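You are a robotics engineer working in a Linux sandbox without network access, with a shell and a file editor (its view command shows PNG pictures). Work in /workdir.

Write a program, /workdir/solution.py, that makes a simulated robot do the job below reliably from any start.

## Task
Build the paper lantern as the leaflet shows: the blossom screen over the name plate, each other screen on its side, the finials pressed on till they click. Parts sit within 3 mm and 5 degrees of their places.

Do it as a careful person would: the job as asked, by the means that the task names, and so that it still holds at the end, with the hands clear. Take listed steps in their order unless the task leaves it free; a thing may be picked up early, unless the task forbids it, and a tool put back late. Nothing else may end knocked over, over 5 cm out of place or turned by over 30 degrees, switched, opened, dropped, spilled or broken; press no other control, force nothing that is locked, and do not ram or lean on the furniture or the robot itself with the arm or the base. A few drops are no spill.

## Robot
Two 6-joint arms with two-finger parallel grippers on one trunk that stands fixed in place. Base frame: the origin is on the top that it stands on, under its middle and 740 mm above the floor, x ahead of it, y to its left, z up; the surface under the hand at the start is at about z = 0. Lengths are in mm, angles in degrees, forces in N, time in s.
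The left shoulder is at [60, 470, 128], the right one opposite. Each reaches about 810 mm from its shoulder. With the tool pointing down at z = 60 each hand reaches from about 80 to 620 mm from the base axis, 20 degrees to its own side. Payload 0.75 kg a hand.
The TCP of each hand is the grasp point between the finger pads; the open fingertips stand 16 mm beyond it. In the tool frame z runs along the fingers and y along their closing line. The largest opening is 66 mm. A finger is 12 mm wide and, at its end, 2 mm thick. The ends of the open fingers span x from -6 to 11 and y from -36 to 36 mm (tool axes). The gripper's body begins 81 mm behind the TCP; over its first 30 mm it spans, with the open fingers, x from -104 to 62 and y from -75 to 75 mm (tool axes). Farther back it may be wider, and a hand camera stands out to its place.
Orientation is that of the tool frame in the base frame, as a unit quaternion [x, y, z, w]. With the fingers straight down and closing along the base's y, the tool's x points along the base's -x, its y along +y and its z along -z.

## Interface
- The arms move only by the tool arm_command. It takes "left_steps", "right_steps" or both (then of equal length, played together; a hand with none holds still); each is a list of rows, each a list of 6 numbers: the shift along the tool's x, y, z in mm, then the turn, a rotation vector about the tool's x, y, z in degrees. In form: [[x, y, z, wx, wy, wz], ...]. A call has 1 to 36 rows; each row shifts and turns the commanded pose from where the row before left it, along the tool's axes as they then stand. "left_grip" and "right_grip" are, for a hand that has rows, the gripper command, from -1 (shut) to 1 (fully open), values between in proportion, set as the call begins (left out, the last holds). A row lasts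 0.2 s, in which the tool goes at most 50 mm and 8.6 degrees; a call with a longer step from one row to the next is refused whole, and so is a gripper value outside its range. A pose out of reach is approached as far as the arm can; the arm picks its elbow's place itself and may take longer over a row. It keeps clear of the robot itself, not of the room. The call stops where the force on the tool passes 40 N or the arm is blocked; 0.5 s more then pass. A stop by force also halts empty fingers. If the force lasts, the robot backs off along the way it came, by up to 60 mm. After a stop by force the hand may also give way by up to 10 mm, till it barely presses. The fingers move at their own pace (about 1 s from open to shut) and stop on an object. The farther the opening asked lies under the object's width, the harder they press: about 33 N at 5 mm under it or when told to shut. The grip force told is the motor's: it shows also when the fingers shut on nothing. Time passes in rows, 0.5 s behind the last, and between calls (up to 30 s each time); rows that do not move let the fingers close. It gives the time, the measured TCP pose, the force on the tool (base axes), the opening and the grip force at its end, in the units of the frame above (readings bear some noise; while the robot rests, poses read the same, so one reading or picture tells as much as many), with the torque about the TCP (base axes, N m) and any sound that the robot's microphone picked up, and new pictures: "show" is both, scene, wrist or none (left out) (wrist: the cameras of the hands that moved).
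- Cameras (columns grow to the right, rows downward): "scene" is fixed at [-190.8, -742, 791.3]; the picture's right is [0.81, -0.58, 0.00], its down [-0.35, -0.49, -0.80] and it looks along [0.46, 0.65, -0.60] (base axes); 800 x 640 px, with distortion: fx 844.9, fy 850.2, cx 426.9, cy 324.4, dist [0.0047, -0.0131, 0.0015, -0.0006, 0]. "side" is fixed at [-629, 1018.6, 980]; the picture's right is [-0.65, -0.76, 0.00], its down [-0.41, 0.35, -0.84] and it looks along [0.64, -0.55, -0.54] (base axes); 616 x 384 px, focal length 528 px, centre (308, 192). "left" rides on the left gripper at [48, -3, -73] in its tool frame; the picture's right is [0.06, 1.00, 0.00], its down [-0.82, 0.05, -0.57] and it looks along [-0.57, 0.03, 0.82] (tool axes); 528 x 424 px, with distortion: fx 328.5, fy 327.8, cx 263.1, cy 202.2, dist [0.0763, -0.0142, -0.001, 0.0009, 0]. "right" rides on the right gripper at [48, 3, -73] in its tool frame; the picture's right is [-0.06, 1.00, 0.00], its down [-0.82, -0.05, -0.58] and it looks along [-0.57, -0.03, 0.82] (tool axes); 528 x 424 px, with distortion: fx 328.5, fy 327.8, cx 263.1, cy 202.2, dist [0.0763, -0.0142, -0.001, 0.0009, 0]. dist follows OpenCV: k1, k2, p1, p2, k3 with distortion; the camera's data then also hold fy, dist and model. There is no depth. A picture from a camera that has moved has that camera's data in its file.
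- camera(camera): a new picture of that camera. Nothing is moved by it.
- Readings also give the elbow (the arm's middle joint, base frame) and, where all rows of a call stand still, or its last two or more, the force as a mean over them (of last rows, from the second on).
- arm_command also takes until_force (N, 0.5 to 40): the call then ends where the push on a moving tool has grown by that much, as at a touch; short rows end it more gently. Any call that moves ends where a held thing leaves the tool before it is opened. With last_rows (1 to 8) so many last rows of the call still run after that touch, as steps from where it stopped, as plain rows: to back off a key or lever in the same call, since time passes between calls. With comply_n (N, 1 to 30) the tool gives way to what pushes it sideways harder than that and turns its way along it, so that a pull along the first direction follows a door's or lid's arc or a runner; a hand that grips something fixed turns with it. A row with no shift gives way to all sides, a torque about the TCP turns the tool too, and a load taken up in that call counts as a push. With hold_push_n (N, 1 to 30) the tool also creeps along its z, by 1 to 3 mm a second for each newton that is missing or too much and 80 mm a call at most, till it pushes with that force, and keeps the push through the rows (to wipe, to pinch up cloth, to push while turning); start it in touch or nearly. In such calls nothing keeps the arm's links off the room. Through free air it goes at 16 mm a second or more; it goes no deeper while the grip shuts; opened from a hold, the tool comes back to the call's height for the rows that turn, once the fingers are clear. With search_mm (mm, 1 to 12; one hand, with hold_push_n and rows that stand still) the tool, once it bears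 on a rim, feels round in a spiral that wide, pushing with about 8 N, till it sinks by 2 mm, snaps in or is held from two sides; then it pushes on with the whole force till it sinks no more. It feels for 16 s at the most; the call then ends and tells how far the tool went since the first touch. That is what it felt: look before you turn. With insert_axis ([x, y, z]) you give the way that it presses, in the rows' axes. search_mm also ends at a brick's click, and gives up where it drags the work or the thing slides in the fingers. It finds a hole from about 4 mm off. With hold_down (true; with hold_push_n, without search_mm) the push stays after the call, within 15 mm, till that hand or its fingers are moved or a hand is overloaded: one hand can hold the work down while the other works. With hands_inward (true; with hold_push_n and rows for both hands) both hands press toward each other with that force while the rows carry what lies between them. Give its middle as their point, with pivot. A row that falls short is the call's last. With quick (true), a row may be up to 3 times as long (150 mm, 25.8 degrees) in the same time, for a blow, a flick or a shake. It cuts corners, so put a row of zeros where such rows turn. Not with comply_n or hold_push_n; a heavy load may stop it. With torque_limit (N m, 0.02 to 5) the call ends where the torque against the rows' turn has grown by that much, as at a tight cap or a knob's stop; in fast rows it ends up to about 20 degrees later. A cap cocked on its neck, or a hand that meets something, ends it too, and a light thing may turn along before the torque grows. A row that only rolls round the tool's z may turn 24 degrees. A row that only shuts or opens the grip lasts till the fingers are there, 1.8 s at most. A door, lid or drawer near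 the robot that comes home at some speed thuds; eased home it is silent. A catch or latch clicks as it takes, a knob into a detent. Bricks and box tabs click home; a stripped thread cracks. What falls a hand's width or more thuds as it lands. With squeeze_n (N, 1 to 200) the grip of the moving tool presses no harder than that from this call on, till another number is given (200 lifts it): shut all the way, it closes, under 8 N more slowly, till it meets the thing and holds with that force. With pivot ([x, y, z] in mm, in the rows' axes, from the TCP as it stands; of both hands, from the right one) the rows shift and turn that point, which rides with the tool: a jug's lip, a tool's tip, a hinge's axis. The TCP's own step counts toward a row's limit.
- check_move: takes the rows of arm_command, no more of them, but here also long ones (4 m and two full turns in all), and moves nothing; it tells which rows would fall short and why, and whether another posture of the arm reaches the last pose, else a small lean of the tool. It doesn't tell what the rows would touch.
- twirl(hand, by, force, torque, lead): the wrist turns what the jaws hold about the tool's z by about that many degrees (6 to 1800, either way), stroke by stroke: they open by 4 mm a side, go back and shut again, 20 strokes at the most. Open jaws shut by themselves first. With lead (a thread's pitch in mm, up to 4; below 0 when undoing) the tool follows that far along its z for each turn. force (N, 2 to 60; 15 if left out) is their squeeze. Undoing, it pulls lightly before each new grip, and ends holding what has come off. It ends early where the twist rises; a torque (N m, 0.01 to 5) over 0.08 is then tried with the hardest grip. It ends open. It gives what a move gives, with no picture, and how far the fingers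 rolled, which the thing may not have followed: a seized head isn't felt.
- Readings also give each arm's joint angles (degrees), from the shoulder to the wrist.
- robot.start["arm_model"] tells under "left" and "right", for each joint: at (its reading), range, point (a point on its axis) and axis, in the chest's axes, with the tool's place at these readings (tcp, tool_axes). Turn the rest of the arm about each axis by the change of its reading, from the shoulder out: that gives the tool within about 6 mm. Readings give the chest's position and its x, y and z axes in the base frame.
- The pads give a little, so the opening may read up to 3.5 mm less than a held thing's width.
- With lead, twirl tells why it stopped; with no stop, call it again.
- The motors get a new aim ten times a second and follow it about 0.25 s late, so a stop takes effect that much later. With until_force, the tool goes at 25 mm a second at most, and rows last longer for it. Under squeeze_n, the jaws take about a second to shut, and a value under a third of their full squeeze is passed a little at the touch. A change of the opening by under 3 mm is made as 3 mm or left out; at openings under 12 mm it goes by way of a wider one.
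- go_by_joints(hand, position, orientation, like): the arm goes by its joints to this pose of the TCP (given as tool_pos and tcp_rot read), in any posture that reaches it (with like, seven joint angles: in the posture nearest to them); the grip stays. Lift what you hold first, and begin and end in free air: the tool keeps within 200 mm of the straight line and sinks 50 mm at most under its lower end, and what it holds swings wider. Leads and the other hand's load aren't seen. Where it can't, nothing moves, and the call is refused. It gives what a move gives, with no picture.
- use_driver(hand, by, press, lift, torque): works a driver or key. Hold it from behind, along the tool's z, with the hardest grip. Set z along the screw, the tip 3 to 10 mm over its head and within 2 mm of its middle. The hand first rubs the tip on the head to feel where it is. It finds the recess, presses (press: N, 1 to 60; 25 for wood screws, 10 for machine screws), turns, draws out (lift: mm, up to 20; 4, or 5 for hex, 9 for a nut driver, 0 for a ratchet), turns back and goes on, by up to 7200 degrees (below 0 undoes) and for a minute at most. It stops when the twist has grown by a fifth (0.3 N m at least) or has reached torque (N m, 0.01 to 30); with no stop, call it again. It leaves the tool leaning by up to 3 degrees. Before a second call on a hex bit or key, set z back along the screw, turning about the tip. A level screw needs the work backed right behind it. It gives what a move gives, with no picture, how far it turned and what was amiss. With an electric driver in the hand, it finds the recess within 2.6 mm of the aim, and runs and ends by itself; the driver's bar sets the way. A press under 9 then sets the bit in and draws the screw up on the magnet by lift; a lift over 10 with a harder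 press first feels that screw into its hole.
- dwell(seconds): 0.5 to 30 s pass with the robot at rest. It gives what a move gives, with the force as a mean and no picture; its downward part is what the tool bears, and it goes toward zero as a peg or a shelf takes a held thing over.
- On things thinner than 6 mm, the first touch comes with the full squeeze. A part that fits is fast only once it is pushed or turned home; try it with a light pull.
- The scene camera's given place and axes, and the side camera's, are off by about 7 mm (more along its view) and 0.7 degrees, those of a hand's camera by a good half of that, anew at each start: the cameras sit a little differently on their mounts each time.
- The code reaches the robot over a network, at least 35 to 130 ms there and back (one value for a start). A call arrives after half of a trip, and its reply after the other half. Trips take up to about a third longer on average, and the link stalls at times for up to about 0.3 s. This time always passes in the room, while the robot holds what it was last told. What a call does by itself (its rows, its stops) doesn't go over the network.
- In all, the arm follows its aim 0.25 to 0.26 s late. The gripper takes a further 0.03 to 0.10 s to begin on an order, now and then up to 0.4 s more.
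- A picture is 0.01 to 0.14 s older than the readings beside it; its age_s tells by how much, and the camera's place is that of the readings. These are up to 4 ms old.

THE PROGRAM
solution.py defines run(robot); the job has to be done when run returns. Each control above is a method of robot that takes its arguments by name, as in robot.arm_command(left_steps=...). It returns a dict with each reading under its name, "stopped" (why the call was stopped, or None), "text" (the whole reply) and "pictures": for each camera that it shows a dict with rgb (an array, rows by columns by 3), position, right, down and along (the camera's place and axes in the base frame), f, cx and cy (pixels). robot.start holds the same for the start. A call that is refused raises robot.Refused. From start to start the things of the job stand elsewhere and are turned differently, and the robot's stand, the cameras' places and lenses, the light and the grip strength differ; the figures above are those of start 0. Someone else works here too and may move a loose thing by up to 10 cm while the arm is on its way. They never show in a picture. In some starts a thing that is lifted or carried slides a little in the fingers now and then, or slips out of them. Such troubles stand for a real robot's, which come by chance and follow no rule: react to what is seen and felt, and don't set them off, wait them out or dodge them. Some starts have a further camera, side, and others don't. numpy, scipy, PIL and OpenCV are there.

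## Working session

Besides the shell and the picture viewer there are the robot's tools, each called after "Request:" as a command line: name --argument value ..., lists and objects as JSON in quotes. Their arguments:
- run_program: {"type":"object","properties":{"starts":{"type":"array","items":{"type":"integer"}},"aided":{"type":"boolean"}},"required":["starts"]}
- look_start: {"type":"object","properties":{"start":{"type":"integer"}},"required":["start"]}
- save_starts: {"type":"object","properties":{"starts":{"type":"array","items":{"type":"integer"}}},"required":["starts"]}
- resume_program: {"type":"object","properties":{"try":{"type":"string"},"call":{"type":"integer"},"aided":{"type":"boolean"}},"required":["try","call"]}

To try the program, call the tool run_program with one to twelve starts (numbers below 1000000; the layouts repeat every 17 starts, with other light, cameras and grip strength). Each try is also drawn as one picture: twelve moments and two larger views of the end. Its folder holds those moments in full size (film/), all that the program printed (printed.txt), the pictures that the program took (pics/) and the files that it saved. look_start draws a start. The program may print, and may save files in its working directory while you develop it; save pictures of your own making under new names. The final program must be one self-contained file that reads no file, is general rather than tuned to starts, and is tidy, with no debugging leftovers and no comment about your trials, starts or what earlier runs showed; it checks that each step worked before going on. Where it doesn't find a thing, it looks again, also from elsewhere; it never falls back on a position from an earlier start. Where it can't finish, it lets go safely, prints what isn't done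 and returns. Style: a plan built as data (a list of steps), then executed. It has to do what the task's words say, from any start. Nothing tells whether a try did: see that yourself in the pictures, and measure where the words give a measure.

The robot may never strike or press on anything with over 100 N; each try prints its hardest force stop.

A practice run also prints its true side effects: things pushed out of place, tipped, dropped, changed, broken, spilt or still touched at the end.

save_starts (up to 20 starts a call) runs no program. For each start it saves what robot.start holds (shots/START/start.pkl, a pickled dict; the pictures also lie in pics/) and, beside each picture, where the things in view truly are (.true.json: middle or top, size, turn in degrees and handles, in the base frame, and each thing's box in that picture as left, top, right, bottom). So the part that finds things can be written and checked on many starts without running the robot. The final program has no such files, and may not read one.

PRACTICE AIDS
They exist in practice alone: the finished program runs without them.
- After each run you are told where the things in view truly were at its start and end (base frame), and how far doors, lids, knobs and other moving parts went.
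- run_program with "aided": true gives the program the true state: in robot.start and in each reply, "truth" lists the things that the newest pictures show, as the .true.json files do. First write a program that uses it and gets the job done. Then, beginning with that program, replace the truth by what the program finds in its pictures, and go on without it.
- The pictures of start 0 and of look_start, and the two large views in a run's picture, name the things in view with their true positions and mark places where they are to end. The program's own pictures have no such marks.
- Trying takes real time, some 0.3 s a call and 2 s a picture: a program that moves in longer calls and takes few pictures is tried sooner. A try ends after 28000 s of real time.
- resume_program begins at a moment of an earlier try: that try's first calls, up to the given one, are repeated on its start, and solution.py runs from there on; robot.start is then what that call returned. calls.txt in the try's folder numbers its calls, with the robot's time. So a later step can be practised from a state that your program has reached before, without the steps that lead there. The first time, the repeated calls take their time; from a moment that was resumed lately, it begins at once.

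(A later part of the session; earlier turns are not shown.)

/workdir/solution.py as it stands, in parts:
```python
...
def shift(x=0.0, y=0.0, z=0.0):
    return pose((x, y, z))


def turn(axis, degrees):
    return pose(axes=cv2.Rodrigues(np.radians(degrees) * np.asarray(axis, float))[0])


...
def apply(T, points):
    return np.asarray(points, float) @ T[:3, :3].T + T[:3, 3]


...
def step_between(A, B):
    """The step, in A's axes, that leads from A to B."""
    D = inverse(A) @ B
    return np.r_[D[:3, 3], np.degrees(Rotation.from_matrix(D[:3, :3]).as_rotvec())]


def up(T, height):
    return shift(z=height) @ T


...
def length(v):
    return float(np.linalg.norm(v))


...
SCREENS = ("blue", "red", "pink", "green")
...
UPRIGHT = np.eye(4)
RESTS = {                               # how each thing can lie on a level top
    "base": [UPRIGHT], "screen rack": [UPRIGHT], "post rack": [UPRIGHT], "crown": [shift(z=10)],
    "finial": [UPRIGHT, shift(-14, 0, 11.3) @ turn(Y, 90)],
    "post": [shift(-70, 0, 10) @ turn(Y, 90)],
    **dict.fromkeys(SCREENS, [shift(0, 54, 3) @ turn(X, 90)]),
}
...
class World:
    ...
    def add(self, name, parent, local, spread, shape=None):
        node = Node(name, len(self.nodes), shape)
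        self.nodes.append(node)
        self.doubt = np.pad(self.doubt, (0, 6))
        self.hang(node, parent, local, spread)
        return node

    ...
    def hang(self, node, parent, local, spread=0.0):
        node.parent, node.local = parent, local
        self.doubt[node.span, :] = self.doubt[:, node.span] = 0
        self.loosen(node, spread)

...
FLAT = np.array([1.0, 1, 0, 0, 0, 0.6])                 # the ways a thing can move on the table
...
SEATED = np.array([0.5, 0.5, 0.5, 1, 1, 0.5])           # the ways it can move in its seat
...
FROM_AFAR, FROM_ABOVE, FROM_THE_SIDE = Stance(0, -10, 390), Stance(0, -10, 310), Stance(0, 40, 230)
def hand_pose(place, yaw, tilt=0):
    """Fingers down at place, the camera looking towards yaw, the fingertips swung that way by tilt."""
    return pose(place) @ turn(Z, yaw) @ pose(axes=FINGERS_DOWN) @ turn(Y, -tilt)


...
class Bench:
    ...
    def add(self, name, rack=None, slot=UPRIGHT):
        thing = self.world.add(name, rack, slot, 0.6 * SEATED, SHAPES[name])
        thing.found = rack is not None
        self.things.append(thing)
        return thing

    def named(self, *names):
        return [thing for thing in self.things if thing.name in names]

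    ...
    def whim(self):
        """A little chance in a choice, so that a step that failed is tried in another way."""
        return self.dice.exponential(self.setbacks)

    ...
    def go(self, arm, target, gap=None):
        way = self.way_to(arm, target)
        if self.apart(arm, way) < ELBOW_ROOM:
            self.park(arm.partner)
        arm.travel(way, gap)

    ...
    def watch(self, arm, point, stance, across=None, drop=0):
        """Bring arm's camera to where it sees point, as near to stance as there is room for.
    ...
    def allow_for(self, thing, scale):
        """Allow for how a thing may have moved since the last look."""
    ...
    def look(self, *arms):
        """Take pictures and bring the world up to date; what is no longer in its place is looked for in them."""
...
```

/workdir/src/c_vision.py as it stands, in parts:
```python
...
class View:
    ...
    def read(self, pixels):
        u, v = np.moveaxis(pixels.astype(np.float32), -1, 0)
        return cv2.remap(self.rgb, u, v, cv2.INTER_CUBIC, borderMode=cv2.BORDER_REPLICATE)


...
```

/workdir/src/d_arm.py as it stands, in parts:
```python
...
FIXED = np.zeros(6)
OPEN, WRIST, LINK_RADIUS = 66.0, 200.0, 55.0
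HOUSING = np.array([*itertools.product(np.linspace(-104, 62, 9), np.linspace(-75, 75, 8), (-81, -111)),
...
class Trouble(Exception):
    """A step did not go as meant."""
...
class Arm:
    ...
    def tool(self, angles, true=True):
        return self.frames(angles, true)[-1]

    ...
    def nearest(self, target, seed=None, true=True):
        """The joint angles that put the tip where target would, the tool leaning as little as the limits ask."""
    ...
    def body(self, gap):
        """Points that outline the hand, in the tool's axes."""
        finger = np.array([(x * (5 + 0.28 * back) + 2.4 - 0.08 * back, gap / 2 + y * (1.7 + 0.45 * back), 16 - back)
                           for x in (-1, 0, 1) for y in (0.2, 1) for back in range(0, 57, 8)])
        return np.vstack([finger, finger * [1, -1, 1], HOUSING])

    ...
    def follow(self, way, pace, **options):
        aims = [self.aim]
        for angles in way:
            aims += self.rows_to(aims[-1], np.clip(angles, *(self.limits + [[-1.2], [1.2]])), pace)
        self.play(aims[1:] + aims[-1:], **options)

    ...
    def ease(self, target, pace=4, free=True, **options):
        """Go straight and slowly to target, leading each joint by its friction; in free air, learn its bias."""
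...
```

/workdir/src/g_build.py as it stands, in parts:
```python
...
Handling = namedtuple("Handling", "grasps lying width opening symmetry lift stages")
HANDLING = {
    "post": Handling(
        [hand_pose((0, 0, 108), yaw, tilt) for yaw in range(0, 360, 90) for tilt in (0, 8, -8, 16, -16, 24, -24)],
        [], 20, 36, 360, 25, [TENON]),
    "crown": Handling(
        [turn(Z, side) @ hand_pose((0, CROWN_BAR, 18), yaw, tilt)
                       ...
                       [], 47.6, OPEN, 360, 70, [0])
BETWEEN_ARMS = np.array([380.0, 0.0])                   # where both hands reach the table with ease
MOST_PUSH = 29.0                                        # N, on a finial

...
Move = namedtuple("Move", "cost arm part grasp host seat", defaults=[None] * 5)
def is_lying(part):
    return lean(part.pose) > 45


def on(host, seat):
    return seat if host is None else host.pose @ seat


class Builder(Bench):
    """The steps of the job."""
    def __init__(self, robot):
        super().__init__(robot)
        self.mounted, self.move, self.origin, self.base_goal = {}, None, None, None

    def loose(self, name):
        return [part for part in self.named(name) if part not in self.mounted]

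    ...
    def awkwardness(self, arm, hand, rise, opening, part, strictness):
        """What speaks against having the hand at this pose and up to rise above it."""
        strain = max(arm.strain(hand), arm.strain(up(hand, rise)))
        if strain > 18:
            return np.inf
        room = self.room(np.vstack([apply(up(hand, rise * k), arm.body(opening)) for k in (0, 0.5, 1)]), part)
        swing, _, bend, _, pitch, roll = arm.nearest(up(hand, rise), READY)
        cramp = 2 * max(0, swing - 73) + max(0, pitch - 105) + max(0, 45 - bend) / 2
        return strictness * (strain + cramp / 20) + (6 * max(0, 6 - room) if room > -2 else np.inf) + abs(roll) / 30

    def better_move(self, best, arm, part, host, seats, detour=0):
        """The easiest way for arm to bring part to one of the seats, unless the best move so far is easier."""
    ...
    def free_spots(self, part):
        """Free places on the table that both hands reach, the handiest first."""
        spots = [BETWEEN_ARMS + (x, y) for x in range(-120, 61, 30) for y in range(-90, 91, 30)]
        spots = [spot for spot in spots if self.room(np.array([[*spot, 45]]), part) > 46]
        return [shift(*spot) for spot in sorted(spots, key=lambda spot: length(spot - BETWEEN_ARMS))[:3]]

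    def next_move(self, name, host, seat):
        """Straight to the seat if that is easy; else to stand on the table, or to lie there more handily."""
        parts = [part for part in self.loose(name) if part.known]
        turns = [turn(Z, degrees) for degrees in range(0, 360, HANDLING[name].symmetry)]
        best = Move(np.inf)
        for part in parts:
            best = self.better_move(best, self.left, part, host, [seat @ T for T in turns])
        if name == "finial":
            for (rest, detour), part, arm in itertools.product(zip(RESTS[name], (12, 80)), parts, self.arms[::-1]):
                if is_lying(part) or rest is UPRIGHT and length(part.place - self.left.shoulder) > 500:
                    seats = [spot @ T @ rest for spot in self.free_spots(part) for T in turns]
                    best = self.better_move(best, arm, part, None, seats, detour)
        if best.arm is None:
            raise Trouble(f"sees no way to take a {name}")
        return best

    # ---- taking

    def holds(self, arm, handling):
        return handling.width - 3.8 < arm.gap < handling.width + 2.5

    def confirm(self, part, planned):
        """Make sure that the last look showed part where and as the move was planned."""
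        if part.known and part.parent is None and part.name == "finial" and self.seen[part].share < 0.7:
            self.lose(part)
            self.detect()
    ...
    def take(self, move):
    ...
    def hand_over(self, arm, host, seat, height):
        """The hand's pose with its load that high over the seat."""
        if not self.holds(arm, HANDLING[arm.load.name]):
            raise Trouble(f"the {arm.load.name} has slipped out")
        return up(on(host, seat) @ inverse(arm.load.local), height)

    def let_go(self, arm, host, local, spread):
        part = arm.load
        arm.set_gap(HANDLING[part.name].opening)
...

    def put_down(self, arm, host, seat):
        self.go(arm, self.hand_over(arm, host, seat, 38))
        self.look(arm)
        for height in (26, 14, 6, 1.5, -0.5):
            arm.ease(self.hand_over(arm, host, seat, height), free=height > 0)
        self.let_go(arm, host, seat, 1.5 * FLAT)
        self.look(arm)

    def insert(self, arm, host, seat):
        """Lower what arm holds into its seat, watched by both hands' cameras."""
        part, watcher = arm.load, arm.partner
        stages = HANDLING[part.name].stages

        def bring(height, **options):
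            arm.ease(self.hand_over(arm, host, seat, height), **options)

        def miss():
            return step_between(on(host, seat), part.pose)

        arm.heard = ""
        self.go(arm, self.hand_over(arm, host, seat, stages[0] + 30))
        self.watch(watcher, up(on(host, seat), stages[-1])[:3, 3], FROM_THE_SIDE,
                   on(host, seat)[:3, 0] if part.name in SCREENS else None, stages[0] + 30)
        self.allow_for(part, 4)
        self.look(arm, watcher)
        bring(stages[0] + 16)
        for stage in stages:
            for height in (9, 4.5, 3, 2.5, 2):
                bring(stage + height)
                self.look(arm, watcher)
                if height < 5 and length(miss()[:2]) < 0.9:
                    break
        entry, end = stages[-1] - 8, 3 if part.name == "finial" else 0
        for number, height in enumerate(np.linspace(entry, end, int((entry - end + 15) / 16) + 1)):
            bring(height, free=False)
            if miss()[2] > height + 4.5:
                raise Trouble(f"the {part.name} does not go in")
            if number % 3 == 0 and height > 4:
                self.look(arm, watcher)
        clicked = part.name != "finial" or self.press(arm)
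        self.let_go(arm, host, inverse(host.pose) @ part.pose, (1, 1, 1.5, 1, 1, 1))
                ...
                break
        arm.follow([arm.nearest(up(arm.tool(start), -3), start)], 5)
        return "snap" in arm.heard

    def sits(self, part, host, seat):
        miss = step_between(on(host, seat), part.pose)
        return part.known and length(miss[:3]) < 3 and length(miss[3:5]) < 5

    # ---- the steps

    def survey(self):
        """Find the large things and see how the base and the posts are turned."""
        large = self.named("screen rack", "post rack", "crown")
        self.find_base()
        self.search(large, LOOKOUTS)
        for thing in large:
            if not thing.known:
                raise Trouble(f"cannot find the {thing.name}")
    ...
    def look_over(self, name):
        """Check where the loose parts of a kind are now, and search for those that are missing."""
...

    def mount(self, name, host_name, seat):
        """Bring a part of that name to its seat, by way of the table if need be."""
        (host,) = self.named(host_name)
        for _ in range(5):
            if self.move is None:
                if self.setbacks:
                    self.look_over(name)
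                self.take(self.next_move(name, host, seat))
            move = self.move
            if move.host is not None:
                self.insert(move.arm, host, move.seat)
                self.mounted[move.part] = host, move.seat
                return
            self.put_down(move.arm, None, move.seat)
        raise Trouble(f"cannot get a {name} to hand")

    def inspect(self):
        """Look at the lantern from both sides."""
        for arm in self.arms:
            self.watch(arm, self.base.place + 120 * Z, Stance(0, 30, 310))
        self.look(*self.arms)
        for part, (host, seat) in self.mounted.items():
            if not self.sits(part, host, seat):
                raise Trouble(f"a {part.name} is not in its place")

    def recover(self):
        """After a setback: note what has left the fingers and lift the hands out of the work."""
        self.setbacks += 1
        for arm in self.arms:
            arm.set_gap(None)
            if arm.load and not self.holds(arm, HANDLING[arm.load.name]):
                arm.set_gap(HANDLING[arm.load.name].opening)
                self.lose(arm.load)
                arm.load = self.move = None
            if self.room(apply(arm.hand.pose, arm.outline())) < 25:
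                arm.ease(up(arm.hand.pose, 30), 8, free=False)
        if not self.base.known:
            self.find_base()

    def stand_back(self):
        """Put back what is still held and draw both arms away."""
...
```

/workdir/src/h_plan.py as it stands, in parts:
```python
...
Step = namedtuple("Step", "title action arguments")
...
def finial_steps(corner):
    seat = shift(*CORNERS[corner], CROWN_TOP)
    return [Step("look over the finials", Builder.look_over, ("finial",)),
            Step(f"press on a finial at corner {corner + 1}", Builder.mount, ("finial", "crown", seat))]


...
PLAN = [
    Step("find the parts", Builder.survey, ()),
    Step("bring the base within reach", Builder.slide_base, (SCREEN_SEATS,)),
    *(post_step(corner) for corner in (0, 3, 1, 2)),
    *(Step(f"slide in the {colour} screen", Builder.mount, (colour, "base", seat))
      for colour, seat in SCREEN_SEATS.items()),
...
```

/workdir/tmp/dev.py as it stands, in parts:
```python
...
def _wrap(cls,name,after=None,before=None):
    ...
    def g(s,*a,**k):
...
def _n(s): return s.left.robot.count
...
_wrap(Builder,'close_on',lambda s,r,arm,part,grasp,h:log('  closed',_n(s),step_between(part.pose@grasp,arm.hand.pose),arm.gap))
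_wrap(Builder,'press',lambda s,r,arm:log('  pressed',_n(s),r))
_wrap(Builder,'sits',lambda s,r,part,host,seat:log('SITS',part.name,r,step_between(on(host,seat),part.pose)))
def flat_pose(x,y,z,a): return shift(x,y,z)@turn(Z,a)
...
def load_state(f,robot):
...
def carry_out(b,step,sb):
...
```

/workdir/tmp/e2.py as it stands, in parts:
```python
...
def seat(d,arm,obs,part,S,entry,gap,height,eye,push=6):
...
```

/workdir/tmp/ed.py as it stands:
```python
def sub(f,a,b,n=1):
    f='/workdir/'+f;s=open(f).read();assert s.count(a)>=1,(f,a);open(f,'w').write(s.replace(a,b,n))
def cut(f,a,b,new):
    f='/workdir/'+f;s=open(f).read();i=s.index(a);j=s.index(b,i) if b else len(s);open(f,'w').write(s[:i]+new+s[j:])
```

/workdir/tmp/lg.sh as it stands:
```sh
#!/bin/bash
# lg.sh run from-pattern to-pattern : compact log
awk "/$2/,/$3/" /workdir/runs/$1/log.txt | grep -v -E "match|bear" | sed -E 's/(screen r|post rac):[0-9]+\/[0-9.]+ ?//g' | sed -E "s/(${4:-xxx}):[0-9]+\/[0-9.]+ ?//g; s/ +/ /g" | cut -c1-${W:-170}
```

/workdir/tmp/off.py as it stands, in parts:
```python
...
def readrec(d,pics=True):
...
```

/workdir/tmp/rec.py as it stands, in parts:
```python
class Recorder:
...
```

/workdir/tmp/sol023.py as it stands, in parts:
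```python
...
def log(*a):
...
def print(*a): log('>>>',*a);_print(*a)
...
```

```bash
cd /workdir && tmp/lg.sh 023_start11 "=====.*post at corner 3" "does not go" "blue|red|pink|green|finial|crown" | tail -14;  tmp/lg.sh 023_start0 "=====.*post at corner 2" "does not go" "blue|red|pink|green|finial|crown" | tail -12; tmp/lg.sh 023_start11 "=====.*red screen" "does not go" "blue|pink|green|finial|crown" | tail -52
```

```text
watch right True [183.12 110.88 33.3 ] [ 139.83 -108.97 168.33] 40
look 151 lr base:360/0.69 post:274/0.89 post:176/0.81 post:80/0.91 post:226/0.90
 miss [-2.55 -0.63 46.55 0.15 -0.87 -0.08] inhand [-1.99 -0.07 -1.12 -0.56 -1.74 -0.39] 19.0 [-1.1 2.1 -1.3]
look 155 lr base:346/0.69 post:259/0.92 post:153/0.80 post:91/0.87 post:246/0.91
 miss [-0.24 -0.09 24.31 0.01 0.26 0.11] inhand [-1.96 -0.06 -1.16 -0.51 -1.74 -0.43] 19.0 [-0.3 -0.6 1. ]
look 158 lr base:341/0.69 post:265/0.89 post:146/0.79 post:88/0.93 post:241/0.93 
 miss [-1.09 -0.32 18.96 -0.03 0.3 0.12] inhand [-1.97 -0.05 -1.17 -0.51 -1.78 -0.43] 19.0 [ 1. -0.5 1. ]
look 161 lr base:346/0.71 post:260/0.90 post:143/0.77 post:91/0.90 post:237/0.94 
 miss [-1.1 0.11 16.07 0.02 0.15 -0.04] inhand [-1.99 -0.05 -1.14 -0.51 -1.78 -0.43] 19.0 [ 0.7 -2.2 1.9]
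look 164 lr base:341/0.70 post:265/0.89 post:144/0.77 post:88/0.91 post:233/0.91
 miss [-1.74 -0.21 15.97 -0.08 0.26 -0.03] inhand [-1.97 -0.05 -1.16 -0.49 -1.78 -0.43] 19.0 [-0.7 3. -1.9]
look 167 lr base:344/0.71 post:263/0.90 post:144/0.80 post:88/0.93 post:235/0.94
 miss [-1.2 -0.14 16.34 -0.09 0.24 -0. ] inhand [-1.97 -0.05 -1.16 -0.47 -1.77 -0.43] 19.0 [-0.6 1.3 -1.4]
>>> set a post at corner 3: the post does not go in
 miss [-0.74 0.02 46.53 0.56 0.27 -0.55] inhand [-0.2 0.06 -0.98 0.23 -0.33 -0. ] 18.6 [-0.3 2.3 -1.8]
look 94 lr base:377/0.88 post:26/0.88 post:171/0.74 post:211/0.81 post:178/0.81 
 miss [-0.11 0.26 24.4 0.14 0.19 -0.06] inhand [-0.14 0.05 -1.08 0.22 -0.34 0.03] 18.6 [ 0.1 -0.6 0.4]
look 97 lr base:376/0.89 post:28/0.86 post:164/0.79 post:205/0.81 post:178/0.80 
 miss [ 0.66 -0.63 19.85 -0.21 -0.13 -0.06] inhand [-0.16 0.05 -1.08 0.21 -0.33 0.04] 18.6 [ 0.7 -0.6 1.5]
look 100 lr base:370/0.88 post:28/0.82 post:163/0.77 post:211/0.84 post:175/0.80 
 miss [ 0.78 -0.72 17.92 -0.16 -0.25 -0.09] inhand [-0.15 0.05 -1.09 0.22 -0.39 0.05] 18.6 [ 0.2 -0.9 1.7]
look 103 lr base:367/0.86 post:28/0.86 post:165/0.76 post:220/0.84 post:172/0.80 
 miss [ 0.89 -0.9 15.86 -0.13 -0.12 -0.06] inhand [-0.17 0.05 -1.07 0.19 -0.37 0.06] 18.6 [ 0.9 -0.2 0.4]
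look 106 lr base:362/0.87 post:28/0.82 post:167/0.70 post:205/0.84 post:171/0.79 
 miss [-0.35 -0.04 16.64 -0.01 0.06 -0.1 ] inhand [-0.16 0.05 -1.08 0.18 -0.34 0.07] 18.6 [-1.9 2.7 -1.5]
>>> set a post at corner 2: the post does not go in
watch right True [311.83 59.57 144.3 ] [299.74 -57.84 217.88] 40
look 263 lr base:44/0.98 red:310/0.93 post:66/0.82 post:42/0.83 post:134/0.90 post:146/0.62 
 miss [ -1.73 0.25 159.81 0.37 -1.31 -0.07] inhand [-0.43 0.06 -1.48 0.53 -0.74 -0.27] 4.8 [ 3.2 -3.5 1.7]
look 267 lr base:46/0.98 red:297/0.96 post:72/0.76 post:40/0.82 post:128/0.88 post:167/0.62 
 miss [ 0.39 0.08 141.86 0.18 -0.55 -0.03] inhand [-0.47 0.08 -1.31 0.48 -0.78 -0.27] 4.8 [ 2.6 -3.5 1.6]
look 270 lr base:43/1.00 red:291/0.95 post:74/0.78 post:35/0.77 post:129/0.84 post:164/0.66 
 miss [ -0.76 0.11 137.85 -0.12 0.2 -0.18] inhand [-0.51 0.08 -1.26 0.48 -0.87 -0.22] 4.8 [ 3.8 -3.7 2.2]
look 273 lr base:44/0.95 red:278/0.92 post:78/0.68 post:21/0.90 post:138/0.80 post:188/0.79 
 miss [ 0.72 -1.41 119.9 -0.11 0.4 0.17] inhand [-0.57 0.1 -1.03 0.48 -0.89 -0.21] 4.8 [ 2.9 -3.7 1.9]
look 276 lr base:44/0.98 red:276/0.91 post:78/0.50 post:20/0.95 post:133/0.83 post:194/0.76 
 miss [ 0.19 -0.92 118.06 -0.16 0.36 0.17] inhand [-0.59 0.12 -0.96 0.45 -0.92 -0.22] 4.8 [ 0.4 -1.2 1.8]
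look 279 lr base:49/1.00 red:279/0.98 post:82/0.55 post:21/0.90 post:119/0.82 post:199/0.78 
 miss [ 0.06 -0.28 113.78 0.1 -0.08 0.24] inhand [-0.59 0.12 -0.95 0.42 -0.95 -0.21] 4.8 [ 0. -0.8 1.1]
look 282 lr base:53/1.00 red:272/0.97 post:86/0.57 post:18/0.94 post:114/0.84 post:215/0.77 
 miss [ 0.36 -0.53 102.47 -0.09 -0.22 -0.18] inhand [-0.59 0.11 -1.01 0.43 -0.97 -0.23] 4.8 [ 3.7 -2.1 0.7]
look 287 lr base:86/0.98 red:222/0.92 post:74/0.73 post:14/0.71 post:127/0.94 post:217/0.78 
 miss [ 3.24 -0.91 59.51 -0.44 -0.45 0.09] inhand [-0.62 0.12 -0.89 0.5 -1.01 -0.21] 4.8 [ 0.7 -1.2 2.1]
look 292 lr base:48/0.92 red:110/0.71 post:75/0.80 post:90/0.48 post:143/0.90 post:131/0.72 
 miss [ 1.73 -0.72 16.95 -0.51 0.49 -0.04] inhand [-0.93 0.11 -1.27 0.5 -1.6 -0.29] 4.8 [ 0.3 -1.3 2.1]
look 297 lr base:108/0.97 red:113/0.88 post:91/0.64 post:54/0.83 post:181/0.85 post:162/0.78 
SITS red False [ 2.72 -0.97 1.54 -0.29 0.28 0.12]
>>> slide in the red screen: the red is not home
watch left True [312.84 62.38 88.74] [279.1 123.04 301.11] 0
look 302 l base:97/0.93 red:120/0.88 post:53/0.74 post:39/0.87 post:77/0.45 
MOVE 302 red left 5.7 from [312.77 61.98 34.83] tilt 10 to [312.28 59.43 33.3 ]
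look 304 l base:124/0.96 red:86/0.94 post:93/0.80 post:139/0.68 
look 306 l base:147/0.95 red:89/1.00 post:13/0.85 post:104/0.88 post:89/0.65 
 closed 310 [-0.7 0.41 -0.03 -0.15 -0.01 -0.22] 4.9
look 312 l base:137/0.83 red:82/0.93 post:18/0.89 post:41/0.90 post:83/0.71
 miss [ 0.58 -0.91 24.9 -0.05 0.08 0.28] inhand [-0.86 0.01 1.16 -0.09 -0.61 -0.05] 4.9 [ 0.5 -0.7 -3.1]
watch right True [312.32 59.82 144.3 ] [241.4 -92.02 209.63] 49
look 316 lr base:61/0.97 red:359/0.94 post:49/0.71 post:104/0.62 post:153/0.87 post:191/0.86 
 miss [ 0.54 -0.56 167.39 -0.15 0.69 0.36] inhand [-1. -0.01 1.7 -0.14 -1.4 -0.13] 4.9 [-2. 3.7 -2.6]
look 320 lr base:85/0.99 red:320/0.94 post:47/0.72 post:103/0.68 post:146/0.92 post:208/0.85 
 miss [ -1.28 0.25 141.3 0.27 -0.4 0. ] inhand [-1. 0.01 1.84 -0.1 -1.42 -0.14] 4.9 [ 4.6 -5.4 2.9]
look 323 lr base:85/0.99 red:306/0.95 post:46/0.70 post:103/0.62 post:147/0.90 post:209/0.86 
 miss [ -1.21 0.95 138.93 0.31 0.2 -0.07] inhand [-0.98 0.01 2. -0.03 -1.48 -0.14] 4.9 [ 5.1 -5.3 4. ]
look 326 lr base:87/0.98 red:315/0.94 post:47/0.70 post:102/0.64 post:148/0.73 post:211/0.86 
 miss [ 0.53 -1.36 137.07 -0.13 -0.16 0.11] inhand [-1.01 -0. 1.92 -0.02 -1.46 -0.17] 4.9 [ 4.6 -5.6 2.1]
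look 329 lr base:89/0.97 red:309/0.94 post:46/0.72 post:102/0.62 post:149/0.74 post:213/0.85 
 miss [ 0.35 -0.1 136.02 0.05 -0.12 0.06] inhand [-0.99 0. 1.81 -0.05 -1.44 -0.16] 4.9 [ 4.2 -5.3 3. ]
look 332 lr base:118/0.98 red:318/0.95 post:47/0.68 post:96/0.57 post:143/0.73 post:236/0.83 
 miss [ 0.28 1.3 120.17 0.05 -0.08 -0.07] inhand [-0.99 -0.02 1.91 -0.03 -1.49 -0.19] 4.9 [ 2.4 -4.3 2.9]
look 335 lr base:97/0.98 red:291/0.96 post:45/0.76 post:93/0.66 post:144/0.75 post:237/0.79 
 miss [ -0.25 -0.26 115.64 -0.24 0.3 -0.18] inhand [-1.02 0. 1.93 0. -1.5 -0.17] 4.9 [ 3.4 -4.6 2.1]
look 338 lr base:131/0.95 red:298/0.96 post:47/0.70 post:85/0.55 post:163/0.62 post:240/0.79 
 miss [ 0.41 1.16 103.54 0.16 0.15 0.04] inhand [-1.01 -0.02 1.94 -0.02 -1.64 -0.21] 4.9 [ 3.9 -5.3 2.1]
look 343 lr base:164/0.96 red:210/0.96 post:44/0.73 post:86/0.57 post:151/0.74 post:196/0.85 
 miss [ 1.67 0.46 58.54 0.25 -0.12 0.04] inhand [-0.99 -0.03 1.78 0.11 -1.57 -0.18] 4.9 [0.8 0.1 1.9]
look 348 lr base:129/0.88 red:146/0.80 post:44/0.77 post:71/0.37 post:183/0.78 post:147/0.80
 miss [ 1.81 0.28 14.74 -0.17 1.25 0.25] inhand [-1.13 -0.09 1.37 0.18 -2.89 -0.23] 4.9 [ 1.9 -2.6 1.7]
>>> slide in the red screen: the red does not go in
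```

```bash
cd /workdir && cat > tmp/fr.py <<'E'
from off import *
R=readrec(glob.glob('runs/'+sys.argv[1]+'*')[0],False);side=sys.argv[4] if len(sys.argv)>4 else 'left'
for i in range(int(sys.argv[2]),int(sys.argv[3])+1):
    n,k,r=R[i]
    if n=='camera' : continue
    fin=[t for t in r.get('truth',[]) if 'finial' in t['name'] and t['centre'][2]>100]
    print(i,len(k.get(side+'_steps',[])),r.get(side+'_tool_pos'),r.get(side+'_ft_force'),r.get(side+'_finger_gap'),r.get('heard') or '',r.get('stopped') or '')
E
tmp/lg.sh 023_start11 "=====.*finial at corner 1" "pressed 659" "post|blue|red|pink|green|base" | tail -42 | grep -v -E "^look .* r |watch"; python3 tmp/fr.py 023_start11 606 620;  python3 tmp/fr.py 023_start11 648 660
```

```text
MOVE 561 finial right 15.4 from [409.41 -32.19 0. ] tilt 0 to [410. -30. 0.]
 closed 569 [-0.07 -0.01 -0.89 -0.08 -0.07 -0.03] 21.1
 miss [-3.49 2.89 22.17 0.07 1.37 -0. ] inhand [-0.02 0.17 2.78 0.93 -0.52 -0. ] 21.1 [ 0.6 1.6 -2.7]
 miss [ 2.94 -1.42 45.15 -0.48 -0.21 -0.03] inhand [-0.08 0.16 3.2 0.97 -0.56 -0.06] 21.1 [3.4 4.4 1.1]
MOVE 581 finial left 15.2 from [409.08 -29.67 0. ] tilt 0 to [307.62 122.68 155.93]
look 584 l finial:47/0.94 finial:58/0.90
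look 586 l finial:18/0.94 finial:78/0.90
 closed 590 [ 0.77 1.94 0.41 2.47 -3.91 -0.01] 21.4
look 592 l finial:10/1.00 finial:87/0.63
 miss [-140.27 -115.07 -128.46 0.51 2.13 35.44] inhand [-0.15 -0.13 -0.03 -1.36 3.92 0.04] 21.4 [ 3.8 -5.8 -1.8]
look 596 lr crown:393/0.87 finial:99/0.79
 miss [-0.24 -2.74 33.3 -0.88 0.79 0.3 ] inhand [ 0.46 -0.15 -0.23 -1.07 1.06 0.06] 21.2 [ 3.1 -3.3 1.5]
look 600 lr crown:402/0.86 finial:95/0.81
 miss [-0.83 -1.44 19.36 -0.05 -0.07 0.05] inhand [ 0.49 -0.11 -0.19 -0.91 0.96 0.09] 21.2 [ 3.3 -5.7 0.2]
look 603 lr crown:405/0.85 finial:97/0.78
 miss [-0.18 -0.79 15.01 -0.03 0.05 -0.01] inhand [ 0.5 -0.09 -0.16 -0.8 0.9 0.16] 21.2 [ 3.8 -4. 2. ]
 pressed 619 False
look 623 lr crown:424/0.88 finial:10/0.70 finial:90/0.93
>>> press on a finial at corner 1: the finial is not home
MOVE 628 finial left 2.1 from [307. 121.09 157.31] tilt 0 to [307.61 121.54 155.27]
look 630 l crown:214/0.95 finial:49/0.98
look 632 l crown:157/0.83 finial:72/0.92
 closed 636 [ 1. 0.93 0.75 0.25 -0.07 0.31] 21.1
look 638 l crown:162/0.86 finial:77/0.68
 miss [ 0.34 2.83 24.97 -0.54 0.26 39.55] inhand [-0.83 0.08 -1.4 0.34 0.08 0.03] 21.1 [-0.2 -0.3 -1.7]
look 642 lr crown:377/0.85 finial:97/0.79
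 miss [ 0.87 0.54 38.91 0.82 0.14 0.25] inhand [-0.93 0.11 -1.41 0.67 0.23 0.1 ] 21.1 [-2.4 2.9 -1.2]
look 646 lr crown:374/0.87 finial:93/0.83
 miss [-0.66 -0.25 18.58 0.59 0.09 -0.03] inhand [-0.91 0.12 -1.41 0.65 0.21 0.15] 21.1 [ 2.5 -3.1 1. ]
look 649 lr crown:371/0.91 finial:96/0.80
 miss [-0.77 -0.41 13.09 0.47 -0.4 0.33] inhand [-0.98 0.12 -1.21 0.61 0.28 0.24] 21.1 [ 3.4 -4.2 1.1]
 pressed 659 True
606 2 [305.2, 116.6, 184.1] [2.2, -2.6, 9.5] 21.2  
607 2 [305.0, 116.9, 184.0] [2.4, -2.4, 10.4] 21.1  
608 2 [305.3, 116.5, 183.8] [1.0, -2.4, 12.5] 21.1  
609 2 [305.6, 116.1, 183.7] [2.1, -0.4, 13.9] 21.1  
610 2 [306.1, 115.6, 182.6] [2.1, -2.5, 14.1] 21.1  
611 2 [306.1, 115.7, 179.3] [1.5, -0.5, 14.6] 20.9  
612 2 [305.8, 116.0, 177.3] [1.5, -2.1, 14.2] 20.8  
613 2 [305.7, 116.0, 176.2] [1.3, -1.2, 15.7] 20.8  
614 2 [306.1, 115.7, 176.2] [0.8, -0.8, 18.5] 20.6  
615 2 [306.1, 115.8, 176.2] [1.6, 0.5, 19.1] 20.6  
616 2 [306.9, 115.1, 176.4] [-0.2, 0.7, 23.9] 20.8  
617 2 [307.4, 114.7, 176.4] [-0.3, 1.3, 26.9] 20.8  
618 2 [308.0, 114.0, 176.4] [-0.9, 0.4, 30.6] 20.6  
619 8 [303.2, 119.7, 183.8] [-2.4, 2.8, -2.6] 20.6  
620 6 [303.1, 120.0, 184.8] [-2.1, 2.5, -0.9] 37.7  
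650 5 [304.7, 117.5, 183.6] [3.0, -4.7, 0.8] 21.1  
651 3 [304.4, 117.9, 183.4] [2.9, -4.4, 5.0] 21.1  
652 2 [305.0, 117.4, 183.3] [2.7, -4.1, 7.4] 21.1  
653 2 [304.9, 117.5, 183.2] [1.8, -2.9, 9.5] 21.0  
654 2 [304.9, 117.1, 182.4] [0.8, -2.6, 9.5] 20.9  
655 2 [305.3, 117.1, 181.6] [1.9, -1.2, 10.6] 20.6  
656 2 [305.1, 117.3, 180.1] [0.9, -2.6, 13.2] 20.4  
657 2 [304.8, 117.3, 179.3] [1.6, -1.6, 15.2] 19.7  
658 2 [304.9, 117.3, 178.4] [0.4, -1.1, 16.2] 19.7 snap 
659 5 [303.2, 118.7, 183.6] [-1.9, 1.4, -3.4] 19.6  
660 6 [304.4, 119.0, 183.7] [1.6, -0.1, 0.4] 37.6  
```

```bash
cd /workdir && python3 tmp/fr.py 023_start0 92 112; python3 tmp/fr.py 023_start11 162 172; python3 - <<'E'
import sys;sys.path.insert(0,'tmp')
from off import *
R=readrec('runs/023_start11',False);print(R[670][2]['text'][:500]);print(R[670][2]['right_joint angles'],R[670][2]['right_tcp_rot'])
E
for s in 7 9; do tmp/lg.sh 023_start$s "=====.*look over" "not where" "post|blue|red|pink|green|base|crown" | grep -B7 -m1 "not where"; done
```

```text
92 3 [247.1, 141.0, 149.8] [0.1, -0.6, 0.4] 18.6  
95 3 [247.0, 141.4, 145.2] [0.7, -0.6, 1.5] 18.6  
98 2 [247.0, 141.4, 143.3] [0.2, -0.9, 1.7] 18.6  
101 2 [247.0, 141.8, 141.2] [0.9, -0.2, 0.4] 18.6  
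104 3 [247.7, 141.1, 142.0] [-1.9, 2.7, -1.5] 18.6  
107 5 [248.9, 138.7, 141.3] [-0.4, 0.1, 17.6] 18.6  
108 6 [248.9, 138.7, 141.3] [-1.2, -0.2, 17.8] 18.6  
109 8 [249.2, 137.8, 168.5] [0.1, 0.5, -2.2] 18.6  
110 0 [249.2, 137.8, 169.2] [0.5, 0.1, -1.8] 18.6  
111 4 [247.3, 141.1, 169.4] [-0.2, -1.0, -0.3] 18.6  
112 0 [247.2, 141.2, 169.5] [-1.1, 0.5, -1.3] 18.6  
162 3 [178.0, 110.6, 144.7] [-0.7, 3.0, -1.9] 19.0  
165 2 [178.1, 110.3, 145.0] [-0.6, 1.3, -1.4] 19.0  
168 5 [179.3, 106.7, 144.7] [0.3, -1.0, 16.7] 19.0  
169 6 [179.3, 106.6, 144.7] [0.7, -1.0, 16.6] 19.0  
170 9 [177.5, 108.3, 174.2] [-0.1, -0.4, -2.4] 19.0  
171 0 [177.8, 107.9, 175.8] [-0.4, -0.2, -2.1] 19.0  
172 4 [177.1, 112.6, 175.7] [-0.2, 1.7, -1.1] 19.0  
t: 984.9
left_tool_pos: [306.4, 119.3, 238.0]
left_tcp_rot: [0.453, 0.89, -0.041, -0.007]
left_ft_force: [-1.2, 0.9, -0.3]
left_torque: [-0.02, -0.03, -0.01]
left_finger_gap: 37.6
left_grasp_force: 0.0
left_joint angles: [52.8, 12.9, 0.0, 71.4, 4.6, 94.4, -0.8]
left_elbow: [136.0, 370.1, 407.0]
right_tool_pos: [135.6, -355.9, 50.3]
right_tcp_rot: [-0.397, 0.917, 0.032, -0.005]
right_ft_force: [-0.7, 1.4, 0.7]
right_torque: [-0.06, 0.07, -0.01]
right_finger_gap: 38.0
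right_grasp_force: 0.0
right_
[51.3, -34.7, 0.0, 156.7, 4.2, 57.0, 2.2] [-0.397, 0.917, 0.032, -0.005]
look 440 r finial:76/0.67
 miss [ 0.14 1. 21.15 0.13 0.2 -0.15] inhand [-0.3 0.09 -1.02 0.24 -0.24 0.08] 21.4 [-0.1 0.5 -1.2]
look 442 r finial:74/0.64
 miss [ 2.15 -0.66 32. 0.25 -0.41 0.05] inhand [-0.37 0.1 -0.92 0.18 -0.27 0.13] 21.0 [ 3.8 4.7 -0.7]
look 450 r finial:67/0.94
MOVE 450 finial right 12.6 from [380.3 -30.53 -0. ] tilt 0 to [380. -30. 0.]
look 452 r finial:58/0.86
>>> press on a finial at corner 2: the finial is not where it was
found finial [ 390.86 -246.09 16. ] 38 0 finial:11/0.64 finial:29/0.79
===== 418 12 press on a finial at corner 1 128
MOVE 418 finial right 13.2 from [ 390.86 -246.09 0. ] tilt 0 to [380. 0. 0.]
look 420 r finial:50/0.86
LOSE 422 finial [ 390.89 -246.23 16. ] Support(expected=64, share=np.float64(0.140625))
found finial [ 455.03 -289.57 16. ] 174 0 finial:33/0.91
look 422 r finial:33/0.91
>>> press on a finial at corner 1: the finial is not where it was
```

```bash
cd /workdir && python3 - <<'E'
import sys;sys.path.insert(0,'tmp')
from off import *
R=readrec('runs/023_start11',False);print([l for l in R[670][2]['text'].split('\n') if 'reach' in l]);print(R[0][2]['arm_model']['right']['range'])
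for i in range(664,700):
    if R[i][0]!='camera': print(i,R[i][2]['right_joint angles'],R[i][2]['right_tool_pos'],R[i][2]['right_finger_gap']) if i in (668,669,670) or R[i][2]['right_tool_pos'][2]<40 else 0
E
cat > tmp/t22.py <<'E'
import sys,re,glob,numpy as np
# lateral miss per look during insertions
for d in sorted(glob.glob('runs/'+sys.argv[1]+'*')):
    L=open(d+'/log.txt').read().split('MOVE ')
    for blk in L[1:]:
        name=blk.split()[1]
        rows=[[float(x) for x in m.split()] for m in re.findall(r'look \d+ lr[^\n]*\n    miss \[([^\]]*)\]',blk)]
        if rows and name in sys.argv[2:]: print(name,' '.join(f'{np.hypot(r[0],r[1]):.1f}@{r[2]:.0f}' for r in rows[1:]),end=' | ')
    print()
E
python3 tmp/t22.py 023 post crown
```

```text
["right hand out of reach, approached as far as the arm can: row 3 (row 3: the arm would meet the robot's body; short by 4.0 mm and 0.0 degrees)"]
[[-175.0, 175.0], [-104.0, 70.0], [0.0, 0.0], [2.0, 178.0], [-175.0, 175.0], [-105.0, 126.0], [-175.0, 175.0]]
668 [51.9, -37.1, 0.0, 154.2, 4.2, 61.4, 3.1] [135.6, -353.0, 67.2] 38.0
670 [51.3, -34.7, 0.0, 156.7, 4.2, 57.0, 2.2] [135.6, -355.9, 50.3] 38.0
681 [43.5, 27.5, 0.0, 88.7, 3.8, 63.4, -10.0] [387.1, -142.8, 35.4] 38.0
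682 [43.5, 28.2, 0.0, 88.9, 3.8, 62.4, -10.1] [387.7, -142.3, 28.5] 38.0
683 [43.4, 28.2, 0.0, 89.1, 4.2, 62.3, -10.5] [387.0, -142.4, 27.9] 21.0
691 [49.5, 49.1, 0.0, 49.3, 5.0, 81.2, 49.9] [413.5, -30.3, 36.1] 21.0
692 [49.3, 49.2, 0.0, 50.2, 5.2, 80.5, 49.6] [413.6, -31.9, 31.6] 21.0
693 [49.3, 49.6, 0.0, 49.0, 5.2, 81.3, 49.8] [414.3, -30.2, 33.2] 21.0
694 [49.5, 49.7, 0.0, 49.0, 5.1, 80.9, 49.8] [414.3, -28.9, 32.8] 38.0
post 1.1@23 0.2@16 0.5@10 | post 0.6@22 0.6@22 0.6@8 | post 0.3@24 0.9@20 1.1@18 1.3@16 0.4@17 0.7@44 2.7@24 1.2@19 0.3@17 0.4@7 | post 1.7@24 1.1@19 0.7@18 0.3@7 | crown 1.3@31 0.6@28 0.3@13 | 
post 0.1@25 0.3@20 0.4@7 | post 0.9@24 0.6@19 0.3@7 | post 0.3@25 0.5@20 0.5@7 | post 1.1@25 0.4@20 0.5@7 | crown 0.2@33 0.4@27 0.4@16 | 
post 0.5@24 2.3@18 0.8@18 0.5@8 | post 0.7@25 0.2@21 0.6@8 | post 0.9@26 1.8@20 2.2@18 0.5@17 0.5@7 | post 0.3@24 1.1@19 1.1@16 1.8@16 1.2@16 4.6@48 1.0@25 0.6@20 0.2@7 | crown 1.9@34 1.1@27 0.6@26 1.2@13 | 
post 0.8@25 0.5@17 0.5@8 | post 0.9@24 1.5@19 1.4@19 1.0@19 2.6@19 0.4@8 | post 0.9@24 0.5@19 0.5@8 | post 0.8@24 0.3@19 2.0@8 | crown 0.9@26 0.5@26 0.3@15 | 
post 1.0@24 0.9@21 0.1@18 0.2@7 | post 0.3@24 0.8@19 0.5@8 | post 1.0@23 0.5@19 0.5@8 | post 0.3@24 0.7@19 0.2@6 | crown 3.0@33 0.3@28 0.5@15 | 
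post 1.1@24 0.5@20 0.5@8 | post 0.3@25 0.8@20 0.4@8 | post 0.4@24 1.2@20 1.8@18 0.2@17 0.3@9 | post 0.9@24 0.8@19 0.3@8 | crown 0.2@32 0.6@26 0.9@16 | 
```

```bash
cd /workdir && python3 - <<'E'
import sys;sys.path.insert(0,'tmp')
from ed import *
f='src/g_build.py'
sub(f,'''BETWEEN_ARMS = np''','''# the fingertips on a finial's dome, on either side of its spike
PRESSING = Handling([hand_pose((0, 0, 42), yaw) @ shift(-2.4) for yaw in range(0, 360, 30)], [], 12, 12, 30, 45, [0])
BETWEEN_ARMS = np''')
sub(f,'MOST_PUSH = 29.0 ','MOST_PUSH = 30.0 ')
sub(f,'self.mounted, self.move, self.origin, self.base_goal = {}, None, None, None','self.mounted, self.brought, self.move, self.origin, self.base_goal = {}, set(), None, None, None')
cut(f,'        room = self.room(np.vstack([apply(up(hand','        swing, _, bend','''        points = np.vstack([apply(up(hand, rise * k), arm.body(opening)) for k in (0, 0.5, 1)])
        room = min(self.room(points, part), cdist(points[:, :2], [arm.shoulder[:2]]).min() - FOOT_RADIUS)
''')
sub('src/d_arm.py','OPEN, WRIST, LINK_RADIUS = 66.0, 200.0, 55.0','OPEN, WRIST, LINK_RADIUS, FOOT_RADIUS = 66.0, 200.0, 55.0, 95.0')
cut(f,'    def next_move(','    # ---- taking\n','''    def next_move(self, name, host, seat):
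        """Straight to the seat if that is easy; else a finial is stood between the arms, or laid there more handily."""
        parts = [part for part in self.loose(name) if part.known]
        parts = [part for part in parts if part.parent is host] or parts
        turns = [turn(Z, degrees) for degrees in range(0, 360, HANDLING[name].symmetry)]
        best = Move(np.inf)
        for part in parts:
            if name != "finial" or part in self.brought or part.parent is host:
                best = self.better_move(best, self.left, part, host, [seat @ T for T in turns])
        if best.arm is None and name == "finial":
            for (rest, detour), part, arm in itertools.product(zip(RESTS[name], (0, 80)), parts, self.arms[::-1]):
                if is_lying(part) or rest is UPRIGHT:
                    seats = [spot @ T @ rest for spot in self.free_spots(part) for T in turns]
                    best = self.better_move(best, arm, part, None, seats, detour)
        if best.arm is None:
            raise Trouble(f"sees no way to take the {name}")
        return best

''')
cut(f,'    def put_down(','    # ---- the steps\n','''    def put_down(self, arm, host, seat):
        self.go(arm, self.hand_over(arm, host, seat, 38))
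        self.look(arm)
        for height in (26, 14, 6, 1.5, -0.5):
            arm.ease(self.hand_over(arm, host, seat, height), free=height > 0)
        self.let_go(arm, host, seat, 1.5 * FLAT)
        self.look(arm)

    def insert(self, arm, host, seat):
        """Lower what arm holds into its seat, watched by both hands' cameras."""
        part, watcher = arm.load, arm.partner
        stages = HANDLING[part.name].stages

        def bring(height, **options):
            arm.ease(self.hand_over(arm, host, seat, height), **options)

        def miss():
            return step_between(on(host, seat), part.pose)

        self.go(arm, self.hand_over(arm, host, seat, stages[0] + 30))
        self.watch(watcher, up(on(host, seat), stages[-1])[:3, 3], FROM_THE_SIDE,
                   on(host, seat)[:3, 0] if part.name in SCREENS else None, stages[0] + 30)
        self.allow_for(part, 4)
        self.look(arm, watcher)
        for stage in stages:
            for tolerance in (1.1, 1.3, 1.6):       # the joints follow best on a steady way down
                bring(stage + 17)
                for height in (10, 4):
                    bring(stage + height)
                    self.look(arm, watcher)
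                if length(miss()[:2]) < tolerance:
                    break
        entry, end = stages[-1] - 8, 2 if part.name == "finial" else 0
        for number, height in enumerate(np.linspace(entry, end, int((entry - end + 15) / 16) + 1)):
            bring(height, free=False)
            if miss()[2] > height + 4.5 or length(miss()[:2]) > 6:
                raise Trouble(f"the {part.name} does not go in")
            if number % 3 == 0 and height > 4:
                self.look(arm, watcher)
        self.let_go(arm, host, up(seat, end), 1.5 * SEATED)
        for neighbour in self.mounted:
            self.allow_for(neighbour, 6)
        self.look(arm, watcher)

    def sits(self, part, host, seat):
        """Whether the last look bears out that part is in that seat."""
        miss = step_between(on(host, seat), part.pose)
        return (part.known and self.seen[part].evidence > -0.15 * self.seen[part].expected - 5
                and length(miss[:2]) < 3 and abs(miss[2]) < 4 and length(miss[3:5]) < 5)

    def accept(self, name, host, seat):
        """Count the part that was last put on host as mounted, if it sits well."""
        for part in (part for part in self.loose(name) if part.parent is host):
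            if self.sits(part, host, seat):
                self.mounted[part] = host, seat
                return True
            self.allow_for(part, 60)
        return False

''')
cut(f,'    def mount(','    def inspect(','''    def mount(self, name, host_name, seat):
        """Bring a part of that name to its seat, by way of the table if need be."""
        (host,) = self.named(host_name)
        if self.setbacks and self.move is None:
            self.look_over(name)
            if self.accept(name, host, seat):
                return
        for _ in range(4):
            if self.move is None:
                self.take(self.next_move(name, host, seat))
            _, arm, part, _, _, goal = self.move
            if self.move.host is host:
                self.insert(arm, host, goal)
                break
            self.put_down(arm, None, goal)
            self.brought.add(part)
        if not self.accept(name, host, seat):
            raise Trouble(f"the {name} is not in its seat")

    def press_home(self, seat):
        """Push on a finial that rests on its pin, harder and harder, till it clicks."""
        arm = self.left
        (part,) = [part for part, (_, place) in self.mounted.items() if place is seat]
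        touch = min(PRESSING.grasps, key=lambda touch: self.whim() + self.awkwardness(
            arm, on(self.crown, seat) @ touch, PRESSING.lift, PRESSING.opening, part, 12))
        self.go(arm, up(on(self.crown, seat) @ touch, PRESSING.lift), PRESSING.opening)
        for height in (26, 15, 8):
            self.look(arm, arm.partner)
            arm.ease(up(on(self.crown, seat) @ touch, height))
        if not self.sits(part, self.crown, seat):
            raise Trouble("the finial is not on its pin")
        arm.heard, start = "", arm.aim
        for depth in np.arange(10, 70, 2.5):
            arm.follow([arm.nearest(up(arm.tool(start), -depth), start)], 2.6)
            if "snap" in arm.heard or arm.force[2] > MOST_PUSH:
                break
        arm.follow([start], 5)
        arm.ease(up(arm.hand.pose, 30), 10)
        if "snap" not in arm.heard:
            raise Trouble("the finial has not clicked")
        self.world.hang(part, self.crown, seat, 0.6 * SEATED)

''')
sub('src/h_plan.py','''            Step(f"press on a finial at corner {corner + 1}", Builder.mount, ("finial", "crown", seat))]''','''            Step(f"set a finial on pin {corner + 1}", Builder.mount, ("finial", "crown", seat)),
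            Step(f"press home the finial on pin {corner + 1}", Builder.press_home, (seat,))]''')
sub('tmp/dev.py',"_wrap(Builder,'press',lambda s,r,arm:log('  pressed',_n(s),r))\n","_wrap(Builder,'press_home',lambda s,r,seat:log('  pressed',_n(s)))\n")
sub('tmp/dev.py',"log('SITS',part.name,r,step_between(on(host,seat),part.pose))","log('SITS',part.name,r,step_between(on(host,seat),part.pose),s.seen[part].expected,round(s.seen[part].share,2))")
E
cat > tmp/res.py <<'E'

def run(robot):
    r=Recorder(robot);r.count=CALL
    b,i=load_state(STATE,r)
    if not hasattr(b,'brought'): b.brought=set()
    for a in b.arms: a.robot=r
    sb=(Trouble,robot.Refused)
    left=list(itertools.dropwhile(lambda step: carry_out(b,step,sb),PLAN[i:STOP]))
    print('left',[s.title for s in left])
E
cat > tmp/mkres.sh <<'E'
#!/bin/bash
# mkres.sh run call stop [extra.py]
cd /workdir; cat src/*.py tmp/rec.py tmp/dev.py tmp/res.py $4 > solution.py
echo "CALL=$2;STATE='/workdir/runs/$1/state$2.pkl';STOP=$3" >> solution.py; python3 -m py_compile solution.py
E
chmod +x tmp/mkres.sh; grep "=====" runs/023_start11/log.txt | tail -9; cat tmp/e7.py | head -20
```

```text
===== 442 9 slide in the green screen 139
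===== 500 10 lay on the crown 152
===== 532 11 look over the finials 158
===== 541 12 press on a finial at corner 1 164
===== 663 13 look over the finials 192
===== 665 14 press on a finial at corner 2 193
===== 848 15 look over the finials 235
===== 850 16 press on a finial at corner 3 235
===== 991 -1 draw the hands clear 261
def run(robot):
    robot=Recorder(robot);robot.count=355
    s,steps=load_state('/workdir/runs/016_start1/state355.pkl',robot)
    for i,(p,S) in enumerate(steps[:2]):
        dump_state(s,steps[i:]);s.fit_part(p,S)
```

```bash
cd /workdir && tmp/mkres.sh 023_start11 532 None; cp solution.py tmp/sol024.py; head -3 runs/023_start11/calls.txt; sed -n 530,534p runs/023_start11/calls.txt | cut -c1-100
```

```text
1 4.5 s arm_command
2 8.0 s arm_command
3 8.1 s camera
530 748.9 s arm_command
531 749.0 s camera
532 749.0 s camera
533 754.5 s arm_command
534 757.9 s arm_command
```

Request:
resume_program --try "023_start11" --call 532 --aided true

```text
start 11: the program ran to its end; ended at 1003 s after 182 calls; force stops 0; side effects: none; picture: runs/024_start11/film.png
truly, at the start (base frame, mm): lantern base middle [211.0, 52.0, 54.0], turned -87.0 degrees; grooved post middle [185.0, 292.0, 81.0], turned -90.0 degrees; grooved post middle [245.0, 292.0, 81.0], turned 0.0 degrees; grooved post middle [185.0, 237.0, 81.0], turned -90.0 degrees; grooved post middle [245.0, 237.0, 81.0], turned 180.0 degrees; pink blossom screen middle [250.0, -145.0, 59.0], turned -90.0 degrees; green bamboo screen middle [150.0, -145.0, 59.0], turned -90.0 degrees; red leaf screen middle [300.0, -145.0, 59.0], turned -90.0 degrees; blue snowflake screen middle [200.0, -145.0, 59.0], turned -90.0 degrees; crown frame middle [391.0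, 254.0, 16.0], turned -86.0 degrees; finial middle [328.0, -251.0, 16.0], turned -154.0 degrees; finial middle [143.0, -364.0, 16.0], turned -163.0 degrees; finial middle [389.0, -146.0, 16.0], turned 165.0 degrees; finial middle [179.0, -274.0, 16.0], turned 170.0 degrees
truly, at the end (base frame, mm): lantern base middle [252.0, 52.0, 54.0], turned -85.0 degrees; grooved post middle [308.0, 119.0, 93.0], turned -176.0 degrees; grooved post middle [195.0, -15.0, 93.0], turned 5.0 degrees; grooved post middle [185.0, 109.0, 93.0], turned -85.0 degrees; grooved post middle [319.0, -5.0, 93.0], turned 95.0 degrees; pink blossom screen middle [190.0, 47.0, 88.0], turned -85.0 degrees; green bamboo screen middle [257.0, -10.0, 88.0], turned 5.0 degrees; red leaf screen middle [314.0, 58.0, 88.0], turned -85.0 degrees; blue snowflake screen middle [247.0, 114.0, 88.0], turned 5.0 degrees; crown frame middle [252.0, 53.0, 150.0], turned -175.0 degrees; finial middle [309.0, 119.0, 172.0], turned 142.0 degrees; finial middle [143.0, -364.0, 16.0], turned -163.0 degrees; finial middle [389.0, -146.0, 16.0], turned 165.0 degrees; finial middle [179.0, -274.0, 16.0], turned 170.0 degrees
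press home the finial on pin 1: the left arm did not get through: stopped in row 5 (left hand): the held thing left the tool; the commanded pose is now the measured one
press home the finial on pin 1: the left arm did not get through: stopped in row 2 (left hand): the held thing left the tool; the commanded pose is now the measured one
press home the finial on pin 1: the left arm did not get through: stopped in row 9 (left hand): the held thing left the tool; the commanded pose is now the measured one
press home the finial on pin 1: the left arm did not get through: stopped in row 8 (left hand): the held thing left the tool; the commanded pose is now the measured one
press home the finial on pin 1: the left arm did not get through: stopped in row 8 (left hand): the held thing left the tool; the commanded pose is now the measured one
left ['press home the finial on pin 1', 'look over the finials', 'set a finial on pin 2', 'press home the finial on pin 2', 'look over the finials', 'set a finial on pin 3', 'press home the finial on pin 3', 'look over the finials', 'set a finial on pin 4', 'press home the finial on pin 4', 'check the lantern']
```

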